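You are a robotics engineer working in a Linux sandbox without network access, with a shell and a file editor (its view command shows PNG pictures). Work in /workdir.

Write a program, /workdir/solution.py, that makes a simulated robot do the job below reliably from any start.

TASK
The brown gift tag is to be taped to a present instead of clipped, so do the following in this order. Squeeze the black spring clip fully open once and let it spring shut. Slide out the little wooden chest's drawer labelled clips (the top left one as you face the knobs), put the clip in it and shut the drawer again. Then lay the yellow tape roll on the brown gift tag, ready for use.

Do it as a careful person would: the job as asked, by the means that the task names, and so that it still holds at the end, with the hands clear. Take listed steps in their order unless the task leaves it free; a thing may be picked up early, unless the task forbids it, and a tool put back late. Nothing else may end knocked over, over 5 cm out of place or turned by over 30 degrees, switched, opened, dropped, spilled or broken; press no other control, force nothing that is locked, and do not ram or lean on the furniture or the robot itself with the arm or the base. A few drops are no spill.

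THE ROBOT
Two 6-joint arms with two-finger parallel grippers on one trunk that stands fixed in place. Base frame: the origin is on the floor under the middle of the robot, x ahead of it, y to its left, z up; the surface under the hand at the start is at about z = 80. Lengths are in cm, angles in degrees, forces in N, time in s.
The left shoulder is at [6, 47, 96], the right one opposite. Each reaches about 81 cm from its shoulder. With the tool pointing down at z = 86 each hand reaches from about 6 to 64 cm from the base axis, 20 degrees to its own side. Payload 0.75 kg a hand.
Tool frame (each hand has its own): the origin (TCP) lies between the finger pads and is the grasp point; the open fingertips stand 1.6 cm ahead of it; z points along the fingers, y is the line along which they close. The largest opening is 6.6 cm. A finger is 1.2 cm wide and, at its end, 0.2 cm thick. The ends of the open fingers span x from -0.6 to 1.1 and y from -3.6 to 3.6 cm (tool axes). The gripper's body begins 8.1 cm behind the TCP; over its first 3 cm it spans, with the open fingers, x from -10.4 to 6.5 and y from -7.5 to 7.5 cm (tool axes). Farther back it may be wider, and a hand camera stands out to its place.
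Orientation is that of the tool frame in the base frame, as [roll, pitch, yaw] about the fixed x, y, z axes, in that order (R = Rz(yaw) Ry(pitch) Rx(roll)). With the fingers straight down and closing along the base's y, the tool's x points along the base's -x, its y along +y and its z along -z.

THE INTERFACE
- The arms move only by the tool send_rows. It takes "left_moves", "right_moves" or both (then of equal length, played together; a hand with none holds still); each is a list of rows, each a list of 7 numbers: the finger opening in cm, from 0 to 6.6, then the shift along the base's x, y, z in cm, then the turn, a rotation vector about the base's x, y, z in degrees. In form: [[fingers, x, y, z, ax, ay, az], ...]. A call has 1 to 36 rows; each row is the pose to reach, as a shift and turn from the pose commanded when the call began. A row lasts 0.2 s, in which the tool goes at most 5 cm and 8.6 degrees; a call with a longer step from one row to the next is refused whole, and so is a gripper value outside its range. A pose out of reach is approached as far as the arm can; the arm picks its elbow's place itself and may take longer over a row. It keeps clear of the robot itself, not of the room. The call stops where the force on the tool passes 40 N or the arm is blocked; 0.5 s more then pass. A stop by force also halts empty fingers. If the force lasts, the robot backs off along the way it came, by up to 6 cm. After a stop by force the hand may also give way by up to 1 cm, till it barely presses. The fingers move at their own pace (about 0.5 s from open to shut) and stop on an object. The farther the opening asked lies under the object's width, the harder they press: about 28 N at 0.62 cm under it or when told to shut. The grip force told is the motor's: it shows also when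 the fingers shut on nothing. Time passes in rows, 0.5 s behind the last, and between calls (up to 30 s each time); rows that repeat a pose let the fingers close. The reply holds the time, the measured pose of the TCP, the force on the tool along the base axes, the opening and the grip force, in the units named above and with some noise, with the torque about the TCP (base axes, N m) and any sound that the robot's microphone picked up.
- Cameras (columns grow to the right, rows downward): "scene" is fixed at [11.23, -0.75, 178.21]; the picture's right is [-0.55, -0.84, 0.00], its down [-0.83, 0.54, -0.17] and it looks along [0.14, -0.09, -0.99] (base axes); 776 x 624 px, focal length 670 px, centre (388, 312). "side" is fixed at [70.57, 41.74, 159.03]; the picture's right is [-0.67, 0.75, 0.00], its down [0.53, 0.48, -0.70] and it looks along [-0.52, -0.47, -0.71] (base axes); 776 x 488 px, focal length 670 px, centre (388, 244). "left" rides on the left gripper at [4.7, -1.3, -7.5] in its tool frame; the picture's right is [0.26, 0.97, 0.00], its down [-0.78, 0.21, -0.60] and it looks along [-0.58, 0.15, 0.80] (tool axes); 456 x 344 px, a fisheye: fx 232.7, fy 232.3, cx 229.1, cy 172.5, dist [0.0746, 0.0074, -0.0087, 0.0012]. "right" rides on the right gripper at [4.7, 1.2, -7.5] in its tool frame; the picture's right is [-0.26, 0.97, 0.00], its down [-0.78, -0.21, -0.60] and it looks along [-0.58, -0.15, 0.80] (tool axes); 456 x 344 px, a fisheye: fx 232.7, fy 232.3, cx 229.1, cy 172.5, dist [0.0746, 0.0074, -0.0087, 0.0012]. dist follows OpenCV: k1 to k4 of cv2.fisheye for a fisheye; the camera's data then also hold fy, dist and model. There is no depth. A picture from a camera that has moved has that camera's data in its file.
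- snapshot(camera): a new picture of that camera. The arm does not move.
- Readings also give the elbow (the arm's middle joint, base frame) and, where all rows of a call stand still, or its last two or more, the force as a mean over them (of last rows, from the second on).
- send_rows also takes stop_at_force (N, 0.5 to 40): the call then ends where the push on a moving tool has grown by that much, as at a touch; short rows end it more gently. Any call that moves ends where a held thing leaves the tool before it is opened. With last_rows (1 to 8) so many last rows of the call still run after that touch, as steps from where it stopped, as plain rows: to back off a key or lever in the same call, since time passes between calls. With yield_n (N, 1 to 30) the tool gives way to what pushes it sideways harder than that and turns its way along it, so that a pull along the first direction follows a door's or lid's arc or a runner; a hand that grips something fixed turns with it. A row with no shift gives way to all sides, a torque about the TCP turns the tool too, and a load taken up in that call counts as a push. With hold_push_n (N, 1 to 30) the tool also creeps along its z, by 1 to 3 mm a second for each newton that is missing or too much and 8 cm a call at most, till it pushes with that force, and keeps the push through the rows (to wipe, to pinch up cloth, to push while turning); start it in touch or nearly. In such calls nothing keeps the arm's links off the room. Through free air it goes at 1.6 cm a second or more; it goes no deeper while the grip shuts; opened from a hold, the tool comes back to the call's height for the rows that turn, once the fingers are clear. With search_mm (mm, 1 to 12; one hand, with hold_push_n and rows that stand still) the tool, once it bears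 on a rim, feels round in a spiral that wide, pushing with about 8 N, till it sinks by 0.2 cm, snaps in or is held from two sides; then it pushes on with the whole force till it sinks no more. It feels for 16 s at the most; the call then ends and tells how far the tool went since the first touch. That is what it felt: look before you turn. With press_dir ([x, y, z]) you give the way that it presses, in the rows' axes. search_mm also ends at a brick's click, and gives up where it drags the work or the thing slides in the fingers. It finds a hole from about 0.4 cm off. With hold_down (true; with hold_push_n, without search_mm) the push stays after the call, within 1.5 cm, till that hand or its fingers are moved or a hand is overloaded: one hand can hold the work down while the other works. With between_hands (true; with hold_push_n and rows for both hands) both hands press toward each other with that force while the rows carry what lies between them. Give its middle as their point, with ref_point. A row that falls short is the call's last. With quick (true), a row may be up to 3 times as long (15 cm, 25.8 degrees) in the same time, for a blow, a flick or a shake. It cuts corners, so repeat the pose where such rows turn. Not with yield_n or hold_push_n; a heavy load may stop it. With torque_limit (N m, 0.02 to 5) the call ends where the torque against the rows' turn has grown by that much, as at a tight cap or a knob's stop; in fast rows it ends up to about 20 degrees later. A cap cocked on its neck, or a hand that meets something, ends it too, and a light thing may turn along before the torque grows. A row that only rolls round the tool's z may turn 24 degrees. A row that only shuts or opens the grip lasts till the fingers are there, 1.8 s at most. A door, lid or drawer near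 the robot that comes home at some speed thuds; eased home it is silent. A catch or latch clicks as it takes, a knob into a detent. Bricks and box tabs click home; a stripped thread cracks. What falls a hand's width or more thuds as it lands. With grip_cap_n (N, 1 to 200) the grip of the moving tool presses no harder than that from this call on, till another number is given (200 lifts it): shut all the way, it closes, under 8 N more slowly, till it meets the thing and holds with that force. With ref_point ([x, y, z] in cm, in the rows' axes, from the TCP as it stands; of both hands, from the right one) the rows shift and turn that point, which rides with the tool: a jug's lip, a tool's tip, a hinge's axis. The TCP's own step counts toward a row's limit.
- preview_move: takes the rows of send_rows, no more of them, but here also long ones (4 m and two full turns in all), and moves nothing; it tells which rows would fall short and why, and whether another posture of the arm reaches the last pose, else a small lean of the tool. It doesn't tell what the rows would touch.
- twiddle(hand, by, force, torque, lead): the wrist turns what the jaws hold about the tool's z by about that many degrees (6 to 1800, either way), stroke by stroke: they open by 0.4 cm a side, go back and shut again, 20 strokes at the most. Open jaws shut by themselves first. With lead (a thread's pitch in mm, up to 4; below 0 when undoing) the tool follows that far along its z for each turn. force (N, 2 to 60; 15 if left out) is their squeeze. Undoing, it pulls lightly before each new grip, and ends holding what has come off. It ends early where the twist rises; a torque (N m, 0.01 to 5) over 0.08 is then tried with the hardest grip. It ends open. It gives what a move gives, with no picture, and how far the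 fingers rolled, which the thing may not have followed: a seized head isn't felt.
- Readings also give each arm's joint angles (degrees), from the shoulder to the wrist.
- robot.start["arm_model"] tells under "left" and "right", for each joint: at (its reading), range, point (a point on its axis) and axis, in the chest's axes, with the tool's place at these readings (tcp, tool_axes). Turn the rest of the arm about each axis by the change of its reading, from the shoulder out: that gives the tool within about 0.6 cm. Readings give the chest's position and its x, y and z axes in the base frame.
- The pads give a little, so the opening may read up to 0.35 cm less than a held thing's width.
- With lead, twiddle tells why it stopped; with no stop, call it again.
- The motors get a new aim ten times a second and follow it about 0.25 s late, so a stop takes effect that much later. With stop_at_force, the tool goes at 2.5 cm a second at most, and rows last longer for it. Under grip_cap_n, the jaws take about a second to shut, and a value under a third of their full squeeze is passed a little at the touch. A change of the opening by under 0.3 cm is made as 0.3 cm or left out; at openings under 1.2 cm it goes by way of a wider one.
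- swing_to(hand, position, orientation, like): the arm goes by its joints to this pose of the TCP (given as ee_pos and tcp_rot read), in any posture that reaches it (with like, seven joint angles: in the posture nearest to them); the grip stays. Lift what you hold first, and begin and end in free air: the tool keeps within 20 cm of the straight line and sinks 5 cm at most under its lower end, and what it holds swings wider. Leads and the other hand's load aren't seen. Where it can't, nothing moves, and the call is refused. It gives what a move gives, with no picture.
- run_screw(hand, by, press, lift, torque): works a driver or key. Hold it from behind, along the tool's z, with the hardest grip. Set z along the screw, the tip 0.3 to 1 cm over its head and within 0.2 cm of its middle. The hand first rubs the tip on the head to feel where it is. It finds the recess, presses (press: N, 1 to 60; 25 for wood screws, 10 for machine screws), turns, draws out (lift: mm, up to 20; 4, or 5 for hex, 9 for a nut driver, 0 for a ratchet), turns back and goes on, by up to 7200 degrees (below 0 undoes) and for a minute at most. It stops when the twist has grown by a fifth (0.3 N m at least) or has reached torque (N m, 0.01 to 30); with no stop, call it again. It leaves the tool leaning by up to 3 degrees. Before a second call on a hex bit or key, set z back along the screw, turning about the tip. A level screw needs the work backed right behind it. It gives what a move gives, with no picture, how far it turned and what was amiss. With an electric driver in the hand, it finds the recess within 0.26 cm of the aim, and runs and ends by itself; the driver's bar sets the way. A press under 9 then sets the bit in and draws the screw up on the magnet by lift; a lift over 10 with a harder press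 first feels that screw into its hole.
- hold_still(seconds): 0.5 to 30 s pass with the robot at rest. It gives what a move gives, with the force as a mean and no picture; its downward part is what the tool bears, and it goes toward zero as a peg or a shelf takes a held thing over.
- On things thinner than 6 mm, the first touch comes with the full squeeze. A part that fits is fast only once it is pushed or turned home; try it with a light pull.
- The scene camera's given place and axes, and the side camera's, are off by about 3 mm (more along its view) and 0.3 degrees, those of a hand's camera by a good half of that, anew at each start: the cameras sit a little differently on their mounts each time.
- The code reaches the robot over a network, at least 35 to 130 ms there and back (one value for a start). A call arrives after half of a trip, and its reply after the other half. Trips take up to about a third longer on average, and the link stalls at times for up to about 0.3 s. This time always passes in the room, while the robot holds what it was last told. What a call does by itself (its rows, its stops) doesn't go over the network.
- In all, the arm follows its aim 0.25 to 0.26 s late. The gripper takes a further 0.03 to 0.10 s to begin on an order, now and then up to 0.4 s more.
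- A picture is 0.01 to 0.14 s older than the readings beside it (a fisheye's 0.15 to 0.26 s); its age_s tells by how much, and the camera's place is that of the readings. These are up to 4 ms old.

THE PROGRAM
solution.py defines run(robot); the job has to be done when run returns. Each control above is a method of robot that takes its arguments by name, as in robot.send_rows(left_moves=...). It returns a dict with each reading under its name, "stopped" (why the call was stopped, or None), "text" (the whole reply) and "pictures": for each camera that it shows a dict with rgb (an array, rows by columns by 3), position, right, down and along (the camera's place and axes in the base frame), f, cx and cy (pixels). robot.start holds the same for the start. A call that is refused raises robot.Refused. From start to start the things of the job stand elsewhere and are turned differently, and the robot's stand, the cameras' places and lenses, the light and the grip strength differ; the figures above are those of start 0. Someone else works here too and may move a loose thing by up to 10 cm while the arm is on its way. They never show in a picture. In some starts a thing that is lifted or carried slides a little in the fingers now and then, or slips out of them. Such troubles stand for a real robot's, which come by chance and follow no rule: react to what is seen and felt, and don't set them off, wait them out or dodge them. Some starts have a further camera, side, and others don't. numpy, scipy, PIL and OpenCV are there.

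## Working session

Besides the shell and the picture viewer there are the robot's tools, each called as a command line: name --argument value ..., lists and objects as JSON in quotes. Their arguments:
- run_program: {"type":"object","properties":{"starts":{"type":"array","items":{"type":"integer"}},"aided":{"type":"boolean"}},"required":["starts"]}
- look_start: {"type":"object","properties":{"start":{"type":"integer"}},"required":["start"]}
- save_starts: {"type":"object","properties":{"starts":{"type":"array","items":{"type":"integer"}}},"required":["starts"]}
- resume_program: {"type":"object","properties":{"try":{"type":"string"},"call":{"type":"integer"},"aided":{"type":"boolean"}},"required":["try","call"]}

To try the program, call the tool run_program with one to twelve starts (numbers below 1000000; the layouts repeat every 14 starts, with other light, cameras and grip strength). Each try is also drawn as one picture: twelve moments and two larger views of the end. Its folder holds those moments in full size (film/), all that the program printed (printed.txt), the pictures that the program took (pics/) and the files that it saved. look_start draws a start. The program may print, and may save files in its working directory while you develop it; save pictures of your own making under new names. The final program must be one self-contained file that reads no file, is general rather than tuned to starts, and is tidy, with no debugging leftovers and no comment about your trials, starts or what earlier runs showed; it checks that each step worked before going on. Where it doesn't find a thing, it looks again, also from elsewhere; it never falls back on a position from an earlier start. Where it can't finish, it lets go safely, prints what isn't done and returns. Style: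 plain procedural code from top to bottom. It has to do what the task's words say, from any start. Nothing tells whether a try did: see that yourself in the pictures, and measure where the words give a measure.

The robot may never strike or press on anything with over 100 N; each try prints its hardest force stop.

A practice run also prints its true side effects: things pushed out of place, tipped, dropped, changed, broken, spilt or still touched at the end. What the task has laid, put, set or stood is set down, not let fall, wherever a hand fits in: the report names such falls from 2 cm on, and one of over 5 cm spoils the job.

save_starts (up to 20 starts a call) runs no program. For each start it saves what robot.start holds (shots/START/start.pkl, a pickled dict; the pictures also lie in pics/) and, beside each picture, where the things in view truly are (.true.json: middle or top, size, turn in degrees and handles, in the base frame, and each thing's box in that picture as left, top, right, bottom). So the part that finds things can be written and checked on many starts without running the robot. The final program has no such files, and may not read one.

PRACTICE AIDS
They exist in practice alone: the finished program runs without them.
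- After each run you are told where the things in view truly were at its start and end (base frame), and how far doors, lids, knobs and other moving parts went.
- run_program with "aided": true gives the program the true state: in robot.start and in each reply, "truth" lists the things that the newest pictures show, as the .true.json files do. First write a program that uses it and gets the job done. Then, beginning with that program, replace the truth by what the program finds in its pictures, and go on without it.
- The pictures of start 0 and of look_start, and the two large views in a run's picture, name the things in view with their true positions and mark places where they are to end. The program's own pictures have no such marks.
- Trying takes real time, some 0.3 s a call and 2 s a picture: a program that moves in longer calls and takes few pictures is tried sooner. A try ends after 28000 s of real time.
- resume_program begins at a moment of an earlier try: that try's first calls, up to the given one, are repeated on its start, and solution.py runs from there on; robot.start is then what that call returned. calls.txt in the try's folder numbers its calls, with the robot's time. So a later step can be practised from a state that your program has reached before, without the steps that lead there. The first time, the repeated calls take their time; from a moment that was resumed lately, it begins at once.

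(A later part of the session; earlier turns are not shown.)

View /workdir/dev/v.png

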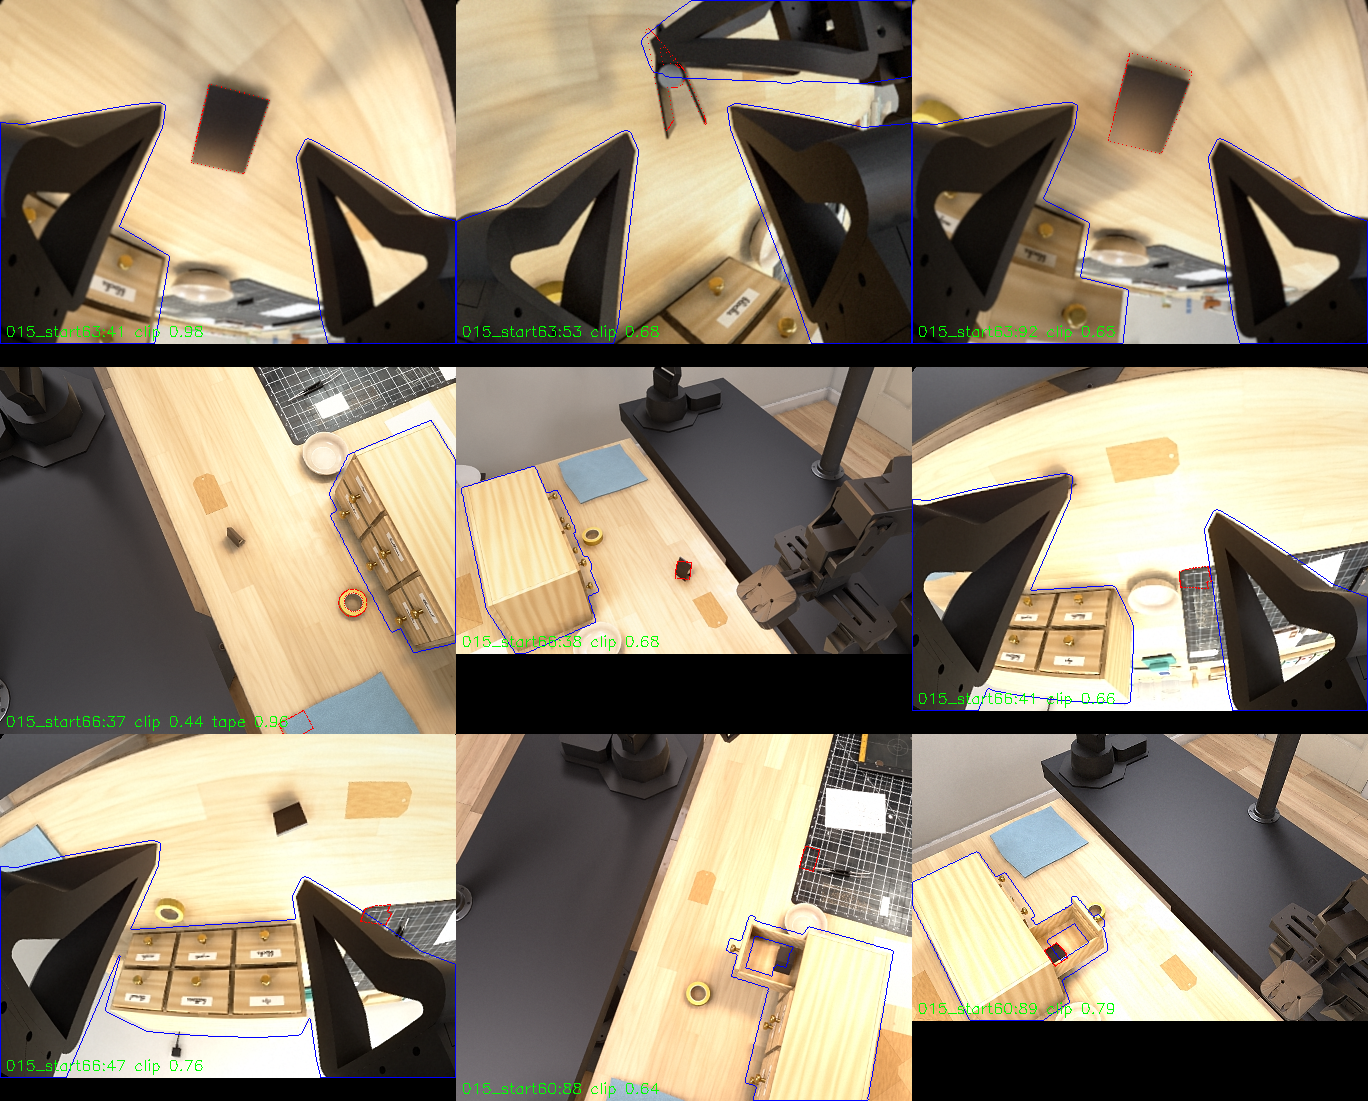

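```bash
cd /workdir; wc -l src/*.py; cat src/00_head.py src/10_geom.py src/20_move.py
```

```text
   73 src/00_head.py
  143 src/10_geom.py
  150 src/20_move.py
   81 src/25_plan.py
  136 src/30_see.py
  168 src/40_find.py
  120 src/45_take.py
  199 src/50_job.py
 1070 total
"""Squeeze the spring clip, put it away in the clips drawer, and lay the tape roll on the gift tag.

Lengths are in cm, angles in degrees, forces in N. A pose is a 4 x 4 matrix in the base frame.
Things are found by fitting their outlines to pictures. The left hand holds the clip while the
right one pinches it; the left hand then works the drawer and lays the tape.
"""
import itertools

import cv2
import numpy as np
from numpy.linalg import inv, norm
from scipy.ndimage import map_coordinates
from scipy.optimize import least_squares
from scipy.spatial.transform import Rotation

TABLE = 80.0
WIDE = 6.6
GRIP_FORCE = 14
EASY_REACH = 64
TRIES = 6

# Half the play that friction leaves in each joint, what each cm of reach adds to it, and how far
# each joint's reading may be off.
JOINT_PLAY = np.array([0.1, 0.45, 0.3, 0.1, 0.1, 0.1])
PLAY_BY_REACH = np.array([0, 0.01, 0, 0, 0, 0])
JOINT_DOUBT = np.array([0.8, 0.8, 1.2, 1.8, 1.8, 3.0])

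# The corners of a finger in the tool frame, with y counted from the gripping face.
FINGER = np.array([[0.83, 0, 1.67], [-0.13, 0, 1.68], [-2.45, 0.62, -4.9], [1.87, 0.55, -3.38],
                   [1.87, 2.36, -3.38], [0.83, 0.29, 1.67], [3.0, 0.7, -5.4], [3.0, 2.8, -5.4],
                   [-2.45, 0.9, -8.1], [3.0, 0.9, -8.1], [-2.45, 4.2, -8.1], [3.0, 4.2, -8.1],
                   [-2.45, 2.8, -4.9], [3.0, 4.2, -5.8]])
FINGER_FACES = [[0, 1, 2, 3], [0, 5, 4, 3]]
FINGER_SOLIDS = FINGER_FACES + [[2, 3, 4, 6, 7, 12], [2, 6, 7, 8, 9, 10, 11, 12, 13]]
# The rest of a hand, as the low and high corners of boxes: camera, rail, housing and bracket.
HAND_BOXES = [[[3.6, -2.6, -10], [6.5, 2.6, -6.5]], [[-3, -7.5, -11], [3, 7.5, -8.1]],
              [[-4, -4, -20], [4, 4, -11]], [[-10.4, -2.3, -13], [-6, 2.3, -8.4]]]

# The clip: x runs from its mouth to its levers, y along its hinge, z up from its flat plate.
CLIP_WIDTH, CLIP_THICKNESS = 3.2, 1.3
CLIP_PLATE = [[-2.2, 0], [2.4, 0], [2.4, 0.09], [-2.2, 0.09]]
CLIP_JAW = [[-2.2, 0.09], [-0.28, 1.12], [2.4, 1.8], [2.4, 1.89], [-0.3, 1.21], [-2.2, 0.17]]
CLIP_HINGE, CLIP_BARREL = np.array([0, 0, 0.65]), 0.55
# The range of the finger opening when the levers between the fingers are at their stop.
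PINCHED = (0.35, 0.92)

TAPE_RADIUS, TAPE_CORE, TAPE_HEIGHT = 2.4, 1.7, 1.5
TAG_RIM = [[-4, -2.3], [2.95, -2.3], [4, -1.22], [4, 1.22], [2.95, 2.3], [-4, 2.3]]

# The chest: the origin is the head of its top left knob with the drawer shut; x points into
# the chest, y to the left and z up.
KNOB_HEIGHT = 11.2
DRAWER_PLACES = np.array([[0, -10.8 * column, -7.9 * row] for row in range(2) for column in range(3)])
LABEL = np.array([[1.45, -2.52, 2.08], [1.45, 2.52, 2.08], [1.45, 2.52, 3.54], [1.45, -2.52, 3.54]])
CHEST_BOXES = np.array([[[1.9, -27.3, -11.2], [17, 5.7, 5.3]], [[-0.8, -22.4, -0.8], [2, -10, 0.8]],
                        [[-0.8, -22.4, -8.7], [2, 0.8, -7.1]]])
DRAWER_BOXES = np.array([[[-0.8, -0.8, -0.8], [1.5, 0.8, 0.8]], [[1.45, -4.95, -2.45], [2, 4.95, 4.55]],
                         [[2, -4.95, -2.45], [2.9, 4.95, 2.45]], [[2, 4.45, -2.45], [15, 4.95, 2.45]],
                         [[2, -4.95, -2.45], [15, -4.45, 2.45]]])
DRAWER_FLOOR, DRAWER_OUT = -2.1, 10.0
# How much the fingers open to let go inside the drawer.
DRAWER_SLACK = 0.6


class Setback(Exception):
    """A step did not go as it should."""


def expect(condition, trouble):
    if not condition:
        raise Setback(trouble)


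# ---------------------------------------------------------------- frames

def rot(degrees):
    """Rotation matrix of a rotation vector."""
    return cv2.Rodrigues(np.radians(np.asarray(degrees, float)))[0]


def frame(position=(0, 0, 0), axes=np.eye(3)):
    pose = np.eye(4)
    pose[:3, :3], pose[:3, 3] = axes, position
    return pose


def apply(pose, points):
    return np.asarray(points, float) @ pose[:3, :3].T + pose[:3, 3]


def gap(start, end):
    """Shift and turn from one pose to another, in base axes."""
    turn = Rotation.from_matrix(end[:3, :3] @ start[:3, :3].T)
    return np.r_[end[:3, 3] - start[:3, 3], turn.as_rotvec(degrees=True)]


def moved(pose, shift, turn=(0, 0, 0)):
    """A pose shifted, and turned about its own origin, in base axes."""
    return frame(pose[:3, 3] + shift, rot(turn) @ pose[:3, :3])


def heading(vector):
    return np.degrees(np.arctan2(vector[1], vector[0]))


def leaning(yaw, tilt, bank=0):
    """Tool axes with the fingers down, swung by tilt toward the heading yaw and by bank to its right."""
    return rot([0, 0, yaw]) @ rot([-bank, 0, 0]) @ rot([0, -tilt, 0]) @ np.diag([-1.0, 1.0, -1.0])


def grid(*axes):
    return np.array(list(itertools.product(*axes)), float)


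def steps(reach, step):
    """Even steps from -reach to reach."""
    return step * np.arange(-round(reach / step), round(reach / step) + 1)


# ---------------------------------------------------------------- shapes

def circle(radius, count, height=0.0):
    angles = np.arange(count) * 2 * np.pi / count
    return np.c_[radius * np.cos(angles), radius * np.sin(angles), np.full(count, height)]


def corners(box):
    return grid(*np.transpose(box))


def strip(first, second):
    """The four-cornered faces between two closed rims."""
    return list(np.stack([first, np.roll(first, -1, 0), np.roll(second, -1, 0), second], 1))


def rim(face, spacing):
    """Points all round a polygon, and the way the rim runs at each."""
    points, ways = [], []
    for a, b in zip(face, np.roll(face, -1, 0)):
        count = max(1, round(norm(b - a) / spacing))
        points.append(a + np.outer((np.arange(count) + 0.5) / count, b - a))
        ways.append(np.tile((b - a) / norm(b - a), (count, 1)))
    return np.vstack(points), np.vstack(ways)


def shape(faces):
    """A body given by its faces, made ready for drawing its outline."""
    points, ways = (np.vstack(part) for part in zip(*(rim(face, 0.25) for face in faces)))
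    single = np.unique(points.round(3), axis=0, return_index=True)[1]
    borders = [np.linspace(face, np.roll(face, -1, 0), 5, False, axis=1).reshape(-1, 3) for face in faces]
    return {"points": points[single], "ways": ways[single], "borders": np.vstack(borders),
            "ends": np.cumsum([len(border) for border in borders])[:-1]}


def bands(face, inward, outward):
    """Pairs of points just inside and just outside a flat convex polygon."""
    points, ways = rim(face, 0.8)
    normals = np.cross(ways, np.cross(face[1] - face[0], face[2] - face[1]))
    normals /= norm(normals, axis=1, keepdims=True)
    return np.stack([points - inward * normals, points + outward * normals])


def fingers(parts, opening):
    """These parts of a finger, for both fingers at an opening."""
    return [(FINGER[part] + [0, opening / 2, 0]) * [1, side, 1] for side in (1, -1) for part in parts]


def hand_points(opening):
    """Points on the edges of a hand, in its tool frame."""
    edges = [pair for solid in fingers(FINGER_SOLIDS, opening) for pair in itertools.combinations(solid, 2)]
    edges += [(a, b) for box in HAND_BOXES for a, b in itertools.combinations(corners(box), 2)
              if (a != b).sum() == 1]
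    points = np.vstack([np.linspace(a, b, int(norm(b - a) / 0.4) + 2) for a, b in edges])
    return points[np.unique(np.round(points / 0.3), axis=0, return_index=True)[1]]


def clip_faces():
    faces = []
    for profile in (CLIP_PLATE, CLIP_JAW, circle(CLIP_BARREL, 10)[:, :2] + CLIP_HINGE[::2]):
        ends = [np.insert(np.array(profile, float), 1, side * CLIP_WIDTH / 2, 1) for side in (1, -1)]
        faces += ends + strip(*ends)
    return faces


def tape_faces():
    """The yellow of the roll as it is seen from its -x side."""
    top = circle(TAPE_RADIUS, 32, TAPE_HEIGHT)
    return strip(top, circle(TAPE_CORE, 32, TAPE_HEIGHT)) + strip(top, circle(TAPE_RADIUS, 32))[7:25]


CLIP_ON_BACK = frame([-0.2, 0, 1.25], rot([180, 0, 0]) @ rot([0, 14.1, 0]))

# The pinching hand in the clip's frame: along the hinge, a little from the levers' end.
PINCH = frame([2.65, -1.0, 0.8], rot([0, -7, 0]) @ rot([0, 0, 15]) @ [[-1, 0, 0], [0, 0, 1], [0, 1, 0]])

# Each thing is low in its blend of red, green and blue, by at least its contrast. Its bands,
# tried at its yaws, tell roughly where it is; its rests are the ways in which it can lie there.
# It counts as seen where the fit of its shape passes its score.
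CLIP = {"name": "clip", "blend": (1, 0, 0), "contrast": 0.1, "score": 0.75, "shape": shape(clip_faces()),
        "bands": bands(np.array([[-2.3, -1.6, 0.8], [2.3, -1.6, 0.8], [2.3, 1.6, 0.8], [-2.3, 1.6, 0.8]]), 0.7, 0.9),
        "yaws": range(0, 180, 20),
        "rests": [frame(axes=rot([0, 0, yaw])) @ rest for yaw in (0, 180) for rest in (
            frame(), CLIP_ON_BACK, frame([0, 0.7, 1.6], rot([90, 0, 0])), frame([0, -0.7, 1.6], rot([-90, 0, 0])))]}
TAPE = {"name": "tape", "blend": (0, -1, 1), "contrast": 0.04, "score": 0.55, "shape": shape(tape_faces()),
        "bands": np.stack([np.vstack([circle(radius, 16, TAPE_HEIGHT) for radius in radii])
                           for radii in ((2.05, 2.05), (3.6, 1.2))]),
        "yaws": [0], "rests": [frame()]}
TAG = {"name": "tag", "blend": (0.3, 0, 1), "contrast": 0.03, "score": 0.9,
       "shape": shape([np.insert(TAG_RIM, 2, 0, 1)]), "bands": bands(np.insert(TAG_RIM, 2, 0, 1), 0.6, 0.6),
       "yaws": range(0, 180, 15), "rests": [frame(), frame(axes=rot([0, 0, 180]))]}
LABELS = {"blend": (1, 0, -1), "contrast": 0.04, "shape": shape([LABEL + place for place in DRAWER_PLACES]),
          "bands": np.hstack([bands(LABEL + place, 0.6, 0.6)[:, ::2] for place in DRAWER_PLACES])}
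OWN_LABEL, OTHER_LABELS = shape([LABEL]), shape([LABEL + place for place in DRAWER_PLACES[1:]])
TAPE_SOLID = np.vstack([circle(TAPE_RADIUS + 0.1, 12, height) for height in (0, TAPE_HEIGHT)])


# ---------------------------------------------------------------- arms

def kinematics(hand, joints):
    """The tool's pose at these joint angles, and its shift and turn for a degree of each joint."""
    link, pivots, axes = np.eye(4), [], []
    for pivot, axis, angle in zip(hand["pivots"], hand["axes"], joints - hand["zero"]):
        pivots.append(apply(link, pivot))
        axes.append(link[:3, :3] @ axis)
        turn = rot(axis * angle)
        link = link @ frame(pivot - turn @ pivot, turn)
    pose = link @ hand["home"]
    return pose, np.vstack([np.radians(np.cross(axes, pose[:3, 3] - pivots)).T, np.transpose(axes)])


def solve(hand, pose, joints):
    """Joint angles for a pose, near the given ones, and whether they reach it."""
    weights = np.repeat([1, 0.3], 3)
    for _ in range(25):
        now, slope = kinematics(hand, joints)
        miss, slope = gap(now, pose) * weights, slope * weights[:, None]
        if abs(miss).max() < 0.005:
            return joints, True
        step = np.linalg.solve(slope.T @ slope + 1e-4 * np.eye(6), slope.T @ miss)
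        joints = joints + step * min(1, 25 / abs(step).max())
    return joints, False


def posture(hand, pose):
    """The joint angles that give the tool this pose; None if it is out of easy reach."""
    joints = np.array([hand["zero"][0], 15, 90, 0, 70, 0.0])
    now, slope = kinematics(hand, joints)
    shoulder = hand["pivots"][0]
    joints[0] += slope[5, 0] * (heading(pose[:3, 3] - shoulder) - heading(now[:3, 3] - shoulder))
    now, slope = kinematics(hand, joints)
    joints[5] = gap(now, pose)[3:] @ slope[3:, 5]
    joints, reached = solve(hand, pose, joints)
    joints = (joints + 180) % 360 - 180
    low, high = hand["range"].T
    easy = (joints > low + 6).all() and (joints < high - 6).all() and joints[2] > 18 and joints[4] > 8
    return joints if reached and easy else None


def reaches(hand, poses, spare=1.0):
    """Whether the arm has these poses in reach, with some cm to spare both outward and inward."""
    for pose in poses:
        outward = (pose[:3, 3] - hand["pivots"][0]) * [1, 1, 0]
        if any(posture(hand, moved(pose, way * outward / norm(outward))) is None for way in (spare, -spare)):
            return False
    return True


def read(hand, reply):
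    """Take over a reply's readings of this hand."""
    name = hand["name"]
    axes = Rotation.from_euler("xyz", reply[name + "_tcp_rot"], degrees=True).as_matrix()
    hand["read"] = frame(reply[name + "_ee_pos"], axes)
    hand["joints"] = solve(hand, hand["read"], np.delete(reply[name + "_joint angles"], 2))[0]
    hand["pose"] = kinematics(hand, hand["joints"] + hand["bias"])[0]
    hand["opening"] = reply[name + "_opening"]


def new_hand(robot, name):
    model = robot.start["arm_model"][name]
    trunk = frame(robot.start["chest position"], np.transpose(robot.start["chest axes"]))
    hand = {"robot": robot, "name": name, "side": 1 if name == "left" else -1,
            "grip": WIDE, "load": None, "bias": np.zeros(6), "lead": np.zeros(6),
            "zero": np.delete(model["at"], 2), "range": np.delete(model["range"], 2, 0),
            "pivots": apply(trunk, np.delete(model["point"], 2, 0)),
            "axes": np.delete(model["axis"], 2, 0) @ trunk[:3, :3].T,
            "home": trunk @ frame(model["tcp"], np.transpose(model["tool_axes"]))}
    read(hand, robot.start)
    hand["command"] = hand["read"]
    hand["mount"] = inv(hand["read"]) @ camera_pose(robot.start["pictures"][name])
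    return hand


def send(hand, shifts, **options):
    """Play rows of shifts and turns; tells whether they ran to their end."""
    rows = [[hand["grip"], *map(float, shift)] for shift in shifts]
    reply = hand["robot"].send_rows(**{hand["name"] + "_moves": rows}, **options)
    read(hand, reply)
    hand["command"] = moved(hand["command"], *np.split(shifts[-1], 2))
    if reply["stopped"]:
        hand.update(command=hand["read"], lead=np.zeros(6))
    if hand["load"] and ("left the tool" in str(reply["stopped"]) or hand["opening"] < hand["load"]["width"] / 2):
        name, hand["load"] = hand["load"]["name"], None
        raise Setback(f"the {name} slipped out of the {hand['name']} hand")
    return not reply["stopped"]


def set_grip(hand, opening, force=200):
    hand["grip"] = opening
    send(hand, np.zeros((3, 6)), grip_cap_n=force)


def path(hand, start, end, pace):
    """Poses on the straight line between two poses, turning as the joints would; None if out of reach."""
    first = hand["joints"] + hand["bias"] if start is hand["pose"] else posture(hand, start)
    last = posture(hand, end)
    if first is None or last is None:
        return None
    turn = max(norm(kinematics(hand, at)[1][3:] @ (last - first)) for at in np.linspace(first, last, 5))
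    count = int(max(norm(end[:3, 3] - start[:3, 3]), turn / 2) / pace) + 1
    return [frame(start[:3, 3] + share * (end - start)[:3, 3],
                  kinematics(hand, first + share * (last - first))[0][:3, :3])
            for share in np.arange(1, count + 1) / count]


def move(hand, target, pace=2.7):
    """Go straight to a pose at pace cm a row, leading each joint by what its friction holds back."""
    for _ in range(6):
        poses = path(hand, hand["pose"], target, pace)
        expect(poses, f"a place is out of the {hand['name']} hand's reach")
        joints, lead, rows = hand["joints"], hand["lead"], []
        sag = solve(hand, hand["command"], joints)[0] - joints - lead
        for pose in poses[:26]:
            aim = solve(hand, pose, joints + hand["bias"])[0] - hand["bias"]
            play = JOINT_PLAY + PLAY_BY_REACH * norm((pose[:3, 3] - hand["pivots"][0])[:2])
            lead = np.where(abs(aim - joints) > 0.08, play * np.sign(aim - joints), lead)
            rows.append(gap(hand["command"], kinematics(hand, aim + sag + lead)[0]))
            joints = aim
        hand["lead"] = lead
        ended = send(hand, rows + rows[-1:] * 2)
        if not ended or len(poses) <= 26:
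            return ended
    return False


def go(hand, target, within=0.15, pace=2.7, tries=4):
    """Go to a pose and correct until the readings agree with it, above all between the fingers."""
    for _ in range(tries):
        if norm(gap(frame(), inv(target) @ hand["pose"]) * [0.7, 1, 0.4, 0.1, 0.1, 0.1]) < within:
            return
        expect(move(hand, target, pace), f"the {hand['name']} arm was stopped on its way")


def backed(pose, distance):
    """A tool pose drawn back along its fingers."""
    return pose @ frame([0, 0, -distance])


def withdraw(hand):
    """Draw the fingers straight back, as far as the arm's reach allows, and then open them wide."""
    for back in range(7, 0, -1):
        if reaches(hand, [backed(hand["pose"], back)], 0):
            move(hand, backed(hand["pose"], back), 1.2)
            break
    set_grip(hand, WIDE)
```

```bash
cd /workdir; cat src/25_plan.py src/30_see.py
```

```text
# ---------------------------------------------------------------- keeping clear

def drawer_pose(world):
    return world["chest"] @ frame([-world["out"], 0, 0])


def chest_boxes(world):
    return np.vstack([CHEST_BOXES, DRAWER_BOXES - [world["out"], 0, 0]])


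def clearance(world, points, tape=False):
    """How far a set of points, or each of several sets, stays from the chest and, if asked, the tape."""
    bodies = [(world["chest"], chest_boxes(world))] if "chest" in world else []
    if tape and "tape" in world:
        bodies.append((world["tape"], [np.array([TAPE_SOLID.min(0), TAPE_SOLID.max(0)])]))
    least = np.full(points.shape[:-2], np.inf)
    for pose, boxes in bodies:
        local = apply(inv(pose), points)
        for low, high in boxes:
            beyond = np.maximum(low - local, local - high)
            distance = norm(np.maximum(beyond, 0), axis=-1) + np.minimum(beyond.max(-1), 0)
            least = np.minimum(least, distance.min(-1))
    return least


def laden_points(hand, opening):
    """Points on a hand and on what it holds, in its tool frame."""
    load = [apply(hand["load"]["pose"], hand["load"]["points"])] if hand["load"] else []
    return np.vstack([hand_points(opening)] + load)


def raised(hand, pose, height):
    """A pose brought up to a height, and as far in toward the shoulder as the arm's reach then asks."""
    inward = (hand["pivots"][0] - pose[:3, 3]) * [1, 1, 0]
    poses = (moved(pose, share * inward + [0, 0, height - pose[2, 3]]) for share in np.arange(0, 0.3, 0.03))
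    return next((higher for higher in poses if reaches(hand, [higher])), pose)


def travel(hand, world, target, within=0.3):
    """Go to a pose by the lowest way that keeps clear of the table and the chest."""
    points = laden_points(hand, max(hand["grip"], hand["opening"]))

    def room(poses):
        placed = np.array([apply(pose, points) for pose in poses])
        return min(clearance(world, placed).min(), placed[..., 2].min() - TABLE)

    needed = min(2.0, room([hand["pose"], target]) - 0.3)
    for back, height in grid((0, 7), TABLE + np.r_[0, 6:32:4]):
        stops = [hand["pose"], backed(hand["pose"], back)] if back else [hand["pose"]]
        stops += [raised(hand, pose, height) for pose in (stops[-1], target) if pose[2, 3] < height] + [target]
        legs = [path(hand, start, end, 1.5) for start, end in zip(stops, stops[1:])]
        if all(legs) and room(sum(legs, [])) > needed:
            for stop in stops[1:-1]:
                go(hand, stop, 1.5)
            return go(hand, target, within)
    raise Setback(f"the {hand['name']} hand has no clear way")


def park(hand, world):
    """Take a hand out of the way and out of the scene camera's view."""
    travel(hand, world, frame([28, 42 * hand["side"], TABLE + 28], leaning(0, 0)), 3)


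def choose(hand, world, poses, costs, tape=False):
    """The cheapest of these poses that the hand can come to along its fingers, or None."""
    points = laden_points(hand, hand["opening"] + 1.5 if hand["load"] else WIDE)
    rooms = np.array([clearance(world, np.array([apply(backed(pose, back), points) for back in (0, 4, 9)]),
                                tape).min() for pose in poses])
    for best in np.argsort(np.array(costs) - 20 * np.minimum(rooms, 2)):
        if rooms[best] > 0.4 and reaches(hand, [poses[best], backed(poses[best], 9)], 3):
            return poses[best]
    return None


def grasp(axes, point, height):
    """The tool pose with the ends of the pads over a point and the fingertips at a height."""
    position = point - axes @ [0.35, 0, 1.2]
    position[2] = height - (FINGER[:2] @ axes[2]).min()
    return frame(position, axes)


# ---------------------------------------------------------------- pictures

def camera_pose(picture):
    return frame(picture["position"], np.transpose([picture["right"], picture["down"], picture["along"]]))


def snapshot(robot, camera):
    view = dict(robot.snapshot(camera=camera)["pictures"][camera])
    view["pose"] = camera_pose(view)
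    view["hidden"] = np.zeros(view["rgb"].shape[:2], bool)
    return view


def project(view, points):
    """Pixels of points given in the base frame."""
    x, y, z = np.moveaxis(apply(inv(view["pose"]), points), -1, 0)
    if view.get("model") == "fisheye":
        radius = np.hypot(x, y) + 1e-9
        angle = np.minimum(np.arctan2(radius, z), 1.6)
        scale = angle * np.polyval(np.r_[view["dist"][::-1], 1], angle ** 2) / radius
    else:
        scale = 1 / np.maximum(z, 1e-3)
    return np.stack([view["f"] * scale * x + view["cx"],
                     view.get("fy", view["f"]) * scale * y + view["cy"]], -1)


def hide(view, solids, pose, margin=3):
    """The view with the pixels masked that these convex solids cover."""
    mask = np.zeros(view["hidden"].shape, np.uint8)
    for solid in solids:
        edges = [np.linspace(a, b, 5) for a, b in itertools.combinations(solid, 2)]
        pixels = project(view, apply(pose, np.vstack(edges)))
        cv2.fillConvexPoly(mask, cv2.convexHull(np.int32(np.clip(pixels, -2000, 2000).round())), 1)
    disc = cv2.getStructuringElement(cv2.MORPH_ELLIPSE, (2 * margin + 1, 2 * margin + 1))
    return dict(view, hidden=view["hidden"] | (cv2.dilate(mask, disc) > 0))


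def look(hand):
    """A new picture of this hand's camera, with its own fingers masked."""
    view = snapshot(hand["robot"], hand["name"])
    view["pose"] = hand["pose"] @ hand["mount"]
    return hide(view, fingers(FINGER_SOLIDS, hand["opening"]), hand["pose"])


def channel(view, thing):
    """The thing's blend of colours in units of its contrast; not a number where it is masked."""
    smooth = cv2.GaussianBlur(view["rgb"].astype(np.float32), (0, 0), 0.6)
    image = smooth @ np.float32(thing["blend"]) / np.percentile(smooth[::4, ::4, 0], 85)
    return np.where(view["hidden"], np.nan, image / thing["contrast"])


def sample(image, pixels, order=1):
    return map_coordinates(image, [pixels[..., 1], pixels[..., 0]], order=order, cval=np.nan)


def outline(view, body, pose):
    """Points of a shape that lie on its silhouette, with their outward normals in the picture."""
    pixels = project(view, apply(pose, body["points"]))
    normals = (project(view, apply(pose, body["points"] + 0.01 * body["ways"])) - pixels)[:, ::-1] * [1, -1]
    normals /= norm(normals, axis=1, keepdims=True) + 1e-9
    borders = project(view, apply(pose, body["borders"]))
    corner = borders.min(0) - 3
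    zoom = min(6.0, 700 / (borders.max(0) - corner).max())
    mask = np.zeros(((borders.max(0) - corner + 3) * zoom + 1).astype(int)[::-1], np.float32)
    for border in np.split(np.int32((borders - corner) * zoom * 16), body["ends"]):
        cv2.fillPoly(mask, [border], 1.0, shift=4)
    ahead, behind = (sample(mask, (pixels - corner) * zoom + way * normals) > 0.5 for way in (2.5, -2.5))
    keep = ahead != behind
    return body["points"][keep], np.where(ahead[:, None], -normals, normals)[keep]


def find_edges(image, pixels, normals, reach):
    """Where the image rises most along each normal, and how far that edge is trusted (0 to 1)."""
    offsets = steps(reach + 1, 0.25)
    profile = sample(image, pixels[:, None] + offsets[:, None] * normals[:, None])
    rise, offsets = np.nan_to_num(profile[:, 8:] - profile[:, :-8]), offsets[4:-4]
    best = np.argmax(rise * (1 - 0.5 * (offsets / reach) ** 2), 1)
    height = rise[np.arange(len(best)), best]
    near = np.maximum(rise - 0.6 * height[:, None], 0) * (abs(offsets - offsets[best, None]) <= 2)
    found = (near @ offsets) / (near.sum(1) + 1e-9)
    return pixels + found[:, None] * normals, np.clip(height - 0.5, 0, 1)


def align(view, image, body, start, doubt, reach, axes=np.eye(3)):
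    """Fit a shape to the edges within reach of its outline, beginning at the pose start.

    doubt tells how far start may be off, along and about the given axes.
    Returns a score from 0 to 1, the share of the outline that lies on an edge, and the pose.
    """
    ways, step = np.kron(np.eye(2), axes) * doubt, np.zeros(6)
    scale = view["f"] / norm(start[:3, 3] - view["pose"][:3, 3])

    def place(trial):
        return moved(start, *np.split(ways @ trial, 2))

    for width in np.maximum(2, reach * scale * np.array([1, 0.6, 0.3, 0.1, 0])):
        points, normals = outline(view, body, place(step))
        pixels = project(view, apply(place(step), points))
        seen = np.isfinite(sample(image, pixels + 2 * normals) + sample(image, pixels - 2 * normals))
        if seen.sum() < 10:
            return 0.0, start
        points, normals = points[seen], normals[seen]
        edges, trust = find_edges(image, pixels[seen], normals, width)
        tried = step + 0.01 * np.vstack([np.zeros(6), np.eye(6)])
        misses = np.array([((project(view, apply(place(t), points)) - edges) * normals).sum(1) for t in tried])
        slope, change = (misses[1:] - misses[0]).T * 100, np.zeros(6)
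        for _ in range(5):
            miss = misses[0] + slope @ change
            weighed = slope.T * trust * min(1.0, 50 / len(points)) / ((width / 3) ** 2 + miss ** 2)
            change = -np.linalg.solve(weighed @ slope + np.eye(6), weighed @ misses[0] + step)
        step = step + change
    share = np.mean(trust / (1 + (miss / 1.2) ** 4))
    return share * min(1.0, seen.mean() / 0.5) / (1 + (step @ step / 80) ** 2), place(step)


def best_fit(view, image, body, starts, doubt, reach, axes=np.eye(3)):
    return max((align(view, image, body, start, doubt, reach, axes) for start in starts),
               key=lambda fit: fit[0], default=(0.0, None))


def scan(view, image, thing, poses, shifts, count):
    """The shifted poses, at most count, at which the thing's bands show the most contrast."""
    scores = []
    for pose in poses:
        inner, outer = sample(image, project(view, apply(pose, thing["bands"])[:, None] + shifts[:, None]), 0)
        rises = np.tanh((outer - inner) / 4)
        scores.append(np.nansum(rises, 1) / np.maximum(np.isfinite(rises).sum(1), 0.6 * rises.shape[1]))
    turns, scores, found = np.argmax(scores, 0), np.max(scores, 0), []
    least = max(0.15, 0.6 * scores.max())
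    while len(found) < count and scores.max() > least:
        best = np.argmax(scores)
        found.append(moved(poses[turns[best]], shifts[best]))
        scores[norm(shifts - shifts[best], axis=1) < 2] = 0
    return found
```

```bash
cd /workdir; cat src/40_find.py src/45_take.py
```

```text
# ---------------------------------------------------------------- finding things

def locate_camera(hand):
    """Find where the camera sits on the hand from the outline of its open fingers."""
    view = dict(snapshot(hand["robot"], hand["name"]), pose=hand["mount"])
    tips = shape(fingers(FINGER_FACES, hand["opening"]))
    front = tips["points"][:, 2] > -1.6
    tips.update(points=tips["points"][front], ways=tips["ways"][front])
    score, tool = align(view, channel(view, CLIP), tips, frame(), [0.25] * 3 + [0.15] * 3, 0.5)
    if score > 0.6:
        hand["mount"] = inv(tool) @ hand["mount"]
    return score > 0.6


def find(view, thing, near, reach):
    """Score and pose of a thing that lies level with the point near, within reach (x, y) of it."""
    image = channel(view, thing)
    shifts = grid(steps(reach[0], 0.5), steps(reach[1], 0.5), [0])
    places = scan(view, image, thing, [frame(near, rot([0, 0, yaw])) for yaw in thing["yaws"]], shifts, 4)
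    if thing is TAPE:
        places = [facing(view, place) for place in places]
    starts = [place @ rest for place in places for rest in thing["rests"]]
    return best_fit(view, image, thing["shape"], starts, [1, 1, 0.4, 1.5, 1.5, 15], 0.8)


def facing(view, tape):
    """The tape's pose, turned about its axis to show its -x side to the camera."""
    return tape @ frame(axes=rot([0, 0, heading(-apply(inv(tape), view["pose"][:3, 3]))]))


def find_chest(view):
    """Score and pose of the chest, sought by its six labels all over the far side of the table."""
    image = channel(view, LABELS)
    poses = [frame([54, 5, TABLE + KNOB_HEIGHT], rot([0, 0, yaw]) @ rot([roll, 0, 0]))
             for yaw in steps(12, 12) for roll in steps(7, 3.5)]
    starts = scan(view, image, LABELS, poses, grid(steps(12, 1), steps(18, 1), steps(2, 1)), 6)
    return best_fit(view, image, LABELS["shape"], starts, [3, 3, 3, 6, 6, 10], 1.0)


def calibrate(world):
    """Find the chest's place and the error of each joint's reading from the sightings of the chest."""
    middle = frame(LABEL.mean(0) + DRAWER_PLACES.mean(0))

    def unpack(values):
        chest = frame([values[0], values[1], TABLE + KNOB_HEIGHT], rot([0, 0, values[2]]))
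        return chest, {"left": values[3:9] * JOINT_DOUBT, "right": values[9:] * JOINT_DOUBT}

    def misses(values):
        chest, biases = unpack(values)
        found = [gap(kinematics(hand, joints + biases[hand["name"]])[0] @ seen @ middle, chest @ middle)
                 for hand, joints, seen in world["sightings"]]
        return np.r_[np.ravel(found / np.repeat([0.2, 0.5], 3)), values[3:]]

    world["chest"], biases = unpack(least_squares(misses, np.zeros(15)).x)
    for hand, _, _ in world["sightings"]:
        hand["bias"] = biases[hand["name"]]
        hand["pose"] = kinematics(hand, hand["joints"] + hand["bias"])[0]


def survey(hand, world):
    """Look at the chest from different postures, to find it and to learn this arm's errors."""
    side = hand["side"]
    for y, yaw in ((4, -15), (14, -25), (-4, 5)):
        travel(hand, world, frame([29, y * side, TABLE + 23], leaning(yaw * side, 58)), 2)
        if locate_camera(hand):
            view = look(hand)
            score, chest = find_chest(view)
            if score > 0.8 and np.isfinite(sample(channel(view, LABELS), project(
                    view, apply(chest, LABELS["shape"]["points"])))).mean() > 0.85:
                break
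    else:
        raise Setback(f"the {hand['name']} hand does not see the chest")
    world["sightings"].append((hand, hand["joints"], inv(hand["pose"]) @ chest))
    calibrate(world)
    for place, yaw, tilt in (([-13, -2, 6], 0, 45), ([-14, 3, 6], -35, 32), ([-15, -5, 4], -20, 40)):
        place = np.multiply(place, [1, side, 1]) + (DRAWER_PLACES[2] if side < 0 else 0)
        travel(hand, world, drawer_pose(world) @ frame(place, leaning(yaw * side, tilt)), 2)
        view = look(hand)
        starts = [moved(world["chest"], shift) for shift in grid([0], [-1, 1], [-1, 0, 1])]
        score, chest = best_fit(view, channel(view, LABELS), LABELS["shape"], starts, [2, 2, 2, 4, 4, 4], 0.8)
        if score > 0.8:
            world["sightings"].append((hand, hand["joints"], inv(hand["pose"]) @ chest))
            calibrate(world)


def spot(view, world, thing, near, reach):
    """Note where a thing lies before the chest, if this view shows it within reach of a point."""
    view = hide(view, map(corners, chest_boxes(world)), world["chest"])
    if thing["name"] == "tag":
        view = hide(view, [TAPE_SOLID], world["tape"], 2)
    score, pose = find(view, thing, [near[0], near[1], TABLE], reach)
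    seen = score > thing["score"] and apply(inv(world["chest"]) @ pose, thing["shape"]["points"])[:, 0].max() < 2
    if seen:
        world[thing["name"]] = pose
    return seen


def fixed_views(world):
    """New pictures of the fixed cameras, one after the other, with the hands out of the way."""
    for hand in world["hands"]:
        park(hand, world)
    robot = world["hands"][0]["robot"]
    for camera in ("scene", "side"):
        if camera in robot.start["pictures"]:
            yield snapshot(robot, camera)


def hand_views(world):
    """New pictures of the table from the hands' cameras, one after the other."""
    for x, y, tilt in ((25, 22, 5), (24, 6, 15), (34, 20, 20)):
        for hand in world["hands"]:
            travel(hand, world, frame([x, y * hand["side"], TABLE + 19], leaning(-25 * hand["side"], tilt)), 2)
            view = look(hand)
            park(hand, world)
            yield view


def all_views(world):
    yield from fixed_views(world)
    yield from hand_views(world)


def search(world, *things, views=all_views):
    """Look for things all over the table before the chest; tells whether all were found."""
    middle = apply(world["chest"], [-14, 0, 0])
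    for view in views(world):
        things = [thing for thing in things if not spot(view, world, thing, middle, [14, 35])]
        if not things:
            return True
    return False


def seek(world, *things):
    expect(search(world, *things), f"the {' or the '.join(thing['name'] for thing in things)} is not to be seen")


def see_drawer(hand, world):
    """Look at the labels, and note where the chest stands and how far its clips drawer is out."""
    view = look(hand)
    around = hide(view, map(corners, DRAWER_BOXES[1:]), drawer_pose(world))
    score, chest = align(around, channel(around, LABELS), OTHER_LABELS, world["chest"], [0.6] * 3 + [1] * 3, 0.7)
    slack = 0.03 if score > 0.6 else 0.4
    chest = chest if score > 0.6 else world["chest"]
    starts = [chest @ frame([-out, 0, 0]) for out in np.arange(0, 11, 0.7)]
    score, drawer = best_fit(view, channel(view, LABELS), OWN_LABEL, starts,
                             [1, slack + world["out"] / 50, slack + world["out"] / 50, 0.3, 0.3, 0.3], 0.5,
                             chest[:3, :3])
    expect(score > 0.7, "the clips drawer's label is not to be seen")
    world["out"] = -apply(inv(chest), drawer[:3, 3])[0]
    world["chest"] = frame(apply(drawer, [world["out"], 0, 0]), world["chest"][:3, :3])


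def clip_in_drawer(world):
    """Whether a fixed camera shows the clip on the floor of the open drawer."""
    middle = apply(drawer_pose(world), [7.4, 0, DRAWER_FLOOR])
    return any(find(view, CLIP, middle, [4.5, 4])[0] > 0.7 for view in fixed_views(world))


def tape_on_tag(world):
    """Whether the first picture to show both has the tape near the middle of the tag."""
    tag = world["tag"]
    covered_tag = dict(TAG, yaws=[heading(tag[:3, 0])], rests=[frame()], score=0.72)
    for view in all_views(world):
        if spot(view, world, TAPE, tag[:3, 3], [12, 12]) and spot(view, world, covered_tag, tag[:3, 3], [3, 3]):
            return (abs(apply(inv(world["tag"]), world["tape"][:3, 3])[:2]) < [2, 1.3]).all()
    return False


# ---------------------------------------------------------------- taking and setting down

def on_its_side(clip):
    return abs(clip[2, 1]) > 0.7


def clip_grasp(hand, world, along=-0.2, yaws=(0, 180), height=0.45):
    """A grasp across the clip from above, this far along it, turned from it by one of the yaws."""
    clip = world["clip"]
    point = apply(clip, CLIP_HINGE + [along, 0, 0.12 * along])
    height = apply(clip, CLIP["shape"]["points"])[:, 2].min() + (1.3 if on_its_side(clip) else height)
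    options = grid(yaws, range(-10, 41, 10))
    poses = [grasp(leaning(heading(clip[:3, 0]) + yaw, tilt), point, height) for yaw, tilt in options]
    costs = [abs(tilt - 10) + 10 * pose[0, 0] for (_, tilt), pose in zip(options, poses)]
    return choose(hand, world, poses, costs, tape=True)


def squeeze_grasp(hand, world):
    """A grasp on the levers if the clip lies on its side; else one near its mouth that leaves them free."""
    if on_its_side(world["clip"]):
        return clip_grasp(hand, world, along=2.0)
    return clip_grasp(hand, world, along=-1.3, yaws=(0,), height=0.3)


def tape_grasp(hand, world):
    tape = world["tape"]
    options = grid(range(-180, 180, 15), range(0, 41, 5))
    poses = [grasp(leaning(yaw, tilt), tape[:3, 3], tape[2, 3] + 0.4) for yaw, tilt in options]
    costs = [abs(tilt - 15) + abs(yaw + 35 * hand["side"]) / 5 for yaw, tilt in options]
    return choose(hand, world, poses, costs)


def close_in(hand, world, thing, plan):
    """Bring the open fingers round a thing on the table, looking again as they come nearer."""
    name = thing["name"]
    for _ in range(4):
        goal = plan(hand, world)
        expect(goal is not None, f"the {hand['name']} hand cannot get at the {name}")
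        for back in (9, 3):
            travel(hand, world, backed(goal, back))
            before = world[name]
            seen = spot(look(hand), world, thing, before[:3, 3], [12, 12])
            expect(seen or back > 3, f"the {name} is not where it was")
            shift, turn = np.split(gap(before, world[name]), 2)
            turn = turn if thing is CLIP else np.zeros(3)
            if norm(shift) > 2 or norm(turn) > 15:
                break
            arm = goal[:3, 3] - before[:3, 3]
            goal = moved(goal, shift + rot(turn * [0, 0, 1]) @ arm - arm, turn * [0, 0, 1])
        else:
            go(hand, backed(goal, 1), pace=1)
            move(hand, goal, 0.5)
            return
    raise Setback(f"the {name} does not lie still")


def lift(hand, world, thing):
    """Grip the thing between the fingers and raise it a little."""
    pose = world[thing["name"]]
    width = 2 * TAPE_RADIUS if thing is TAPE else CLIP_THICKNESS if on_its_side(pose) else CLIP_WIDTH
    set_grip(hand, 0, GRIP_FORCE)
    expect(abs(hand["opening"] - width) < 0.5, f"the {hand['name']} hand missed the {thing['name']}")
    hand["load"] = {"name": thing["name"], "width": width, "points": thing["shape"]["points"][::8],
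                    "pose": inv(hand["pose"]) @ pose, "taken": hand["pose"]}
    move(hand, backed(hand["pose"], 4), 1)


def setting_pose(hand, world, point):
    """The pose that sets the held thing on a point as level as it lay; the clip with its levers ahead."""
    load, poses, costs = hand["load"], [], []
    for yaw in range(-180, 180, 10):
        pose = frame(axes=rot([0, 0, yaw]) @ load["taken"][:3, :3])
        thing = pose @ load["pose"]
        poses.append(moved(pose, point - [*thing[:2, 3], apply(thing, load["points"])[:, 2].min()]))
        turn = heading(thing[:3, 0]) if load["name"] == "clip" else heading(pose[:3, 1]) - 90 + 20 * hand["side"]
        costs.append(abs(turn) / 5)
    goal = choose(hand, world, poses, costs)
    expect(goal is not None, f"the {hand['name']} hand cannot set the {load['name']} down there")
    return goal


def lower(hand, world, goal, slack=1.5):
    """Bring the held thing down to its place along the fingers, open them by slack, and draw back."""
    travel(hand, world, backed(goal, 3), 0.2)
    go(hand, backed(goal, 1), pace=1, tries=2)
    move(hand, goal, 0.4)
    go(hand, goal, 0.25, 0.4, tries=1)
    load, hand["load"] = hand["load"], None
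    world[load["name"]] = hand["pose"] @ load["pose"]
    set_grip(hand, min(WIDE, hand["opening"] + slack))
    withdraw(hand)


def free_place(world, other):
    """A point on the table that both hands reach well, away from another thing."""
    places = [np.array([world["chest"][0, 3] - 19, y, TABLE]) for y in (6, 10, 2, 14, -2)]
    return max(places, key=lambda place: min(8, norm(place - world[other["name"]][:3, 3] - [0, 2, 0])))


def relay(world, thing, plan, other):
    """Move a thing that lies awkwardly to a free place, with whichever hand gets at it."""
    left, right = world["hands"]
    hand, idle = (left, right) if plan(right, world) is None else (right, left)
    park(idle, world)
    close_in(hand, world, thing, plan)
    lift(hand, world, thing)
    lower(hand, world, setting_pose(hand, world, free_place(world, other)))
    park(hand, world)


def free_hands(world):
    """Let go safely: put back what is held, and draw the fingers out of whatever is round them."""
    for hand in world["hands"][::-1]:
        if hand["load"]:
            lower(hand, world, hand["load"]["taken"])
        elif hand["grip"] < WIDE or hand["pose"][2, 3] < TABLE + 4:
            set_grip(hand, min(WIDE, max(hand["grip"], hand["opening"] + 0.7)))
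            withdraw(hand)
```

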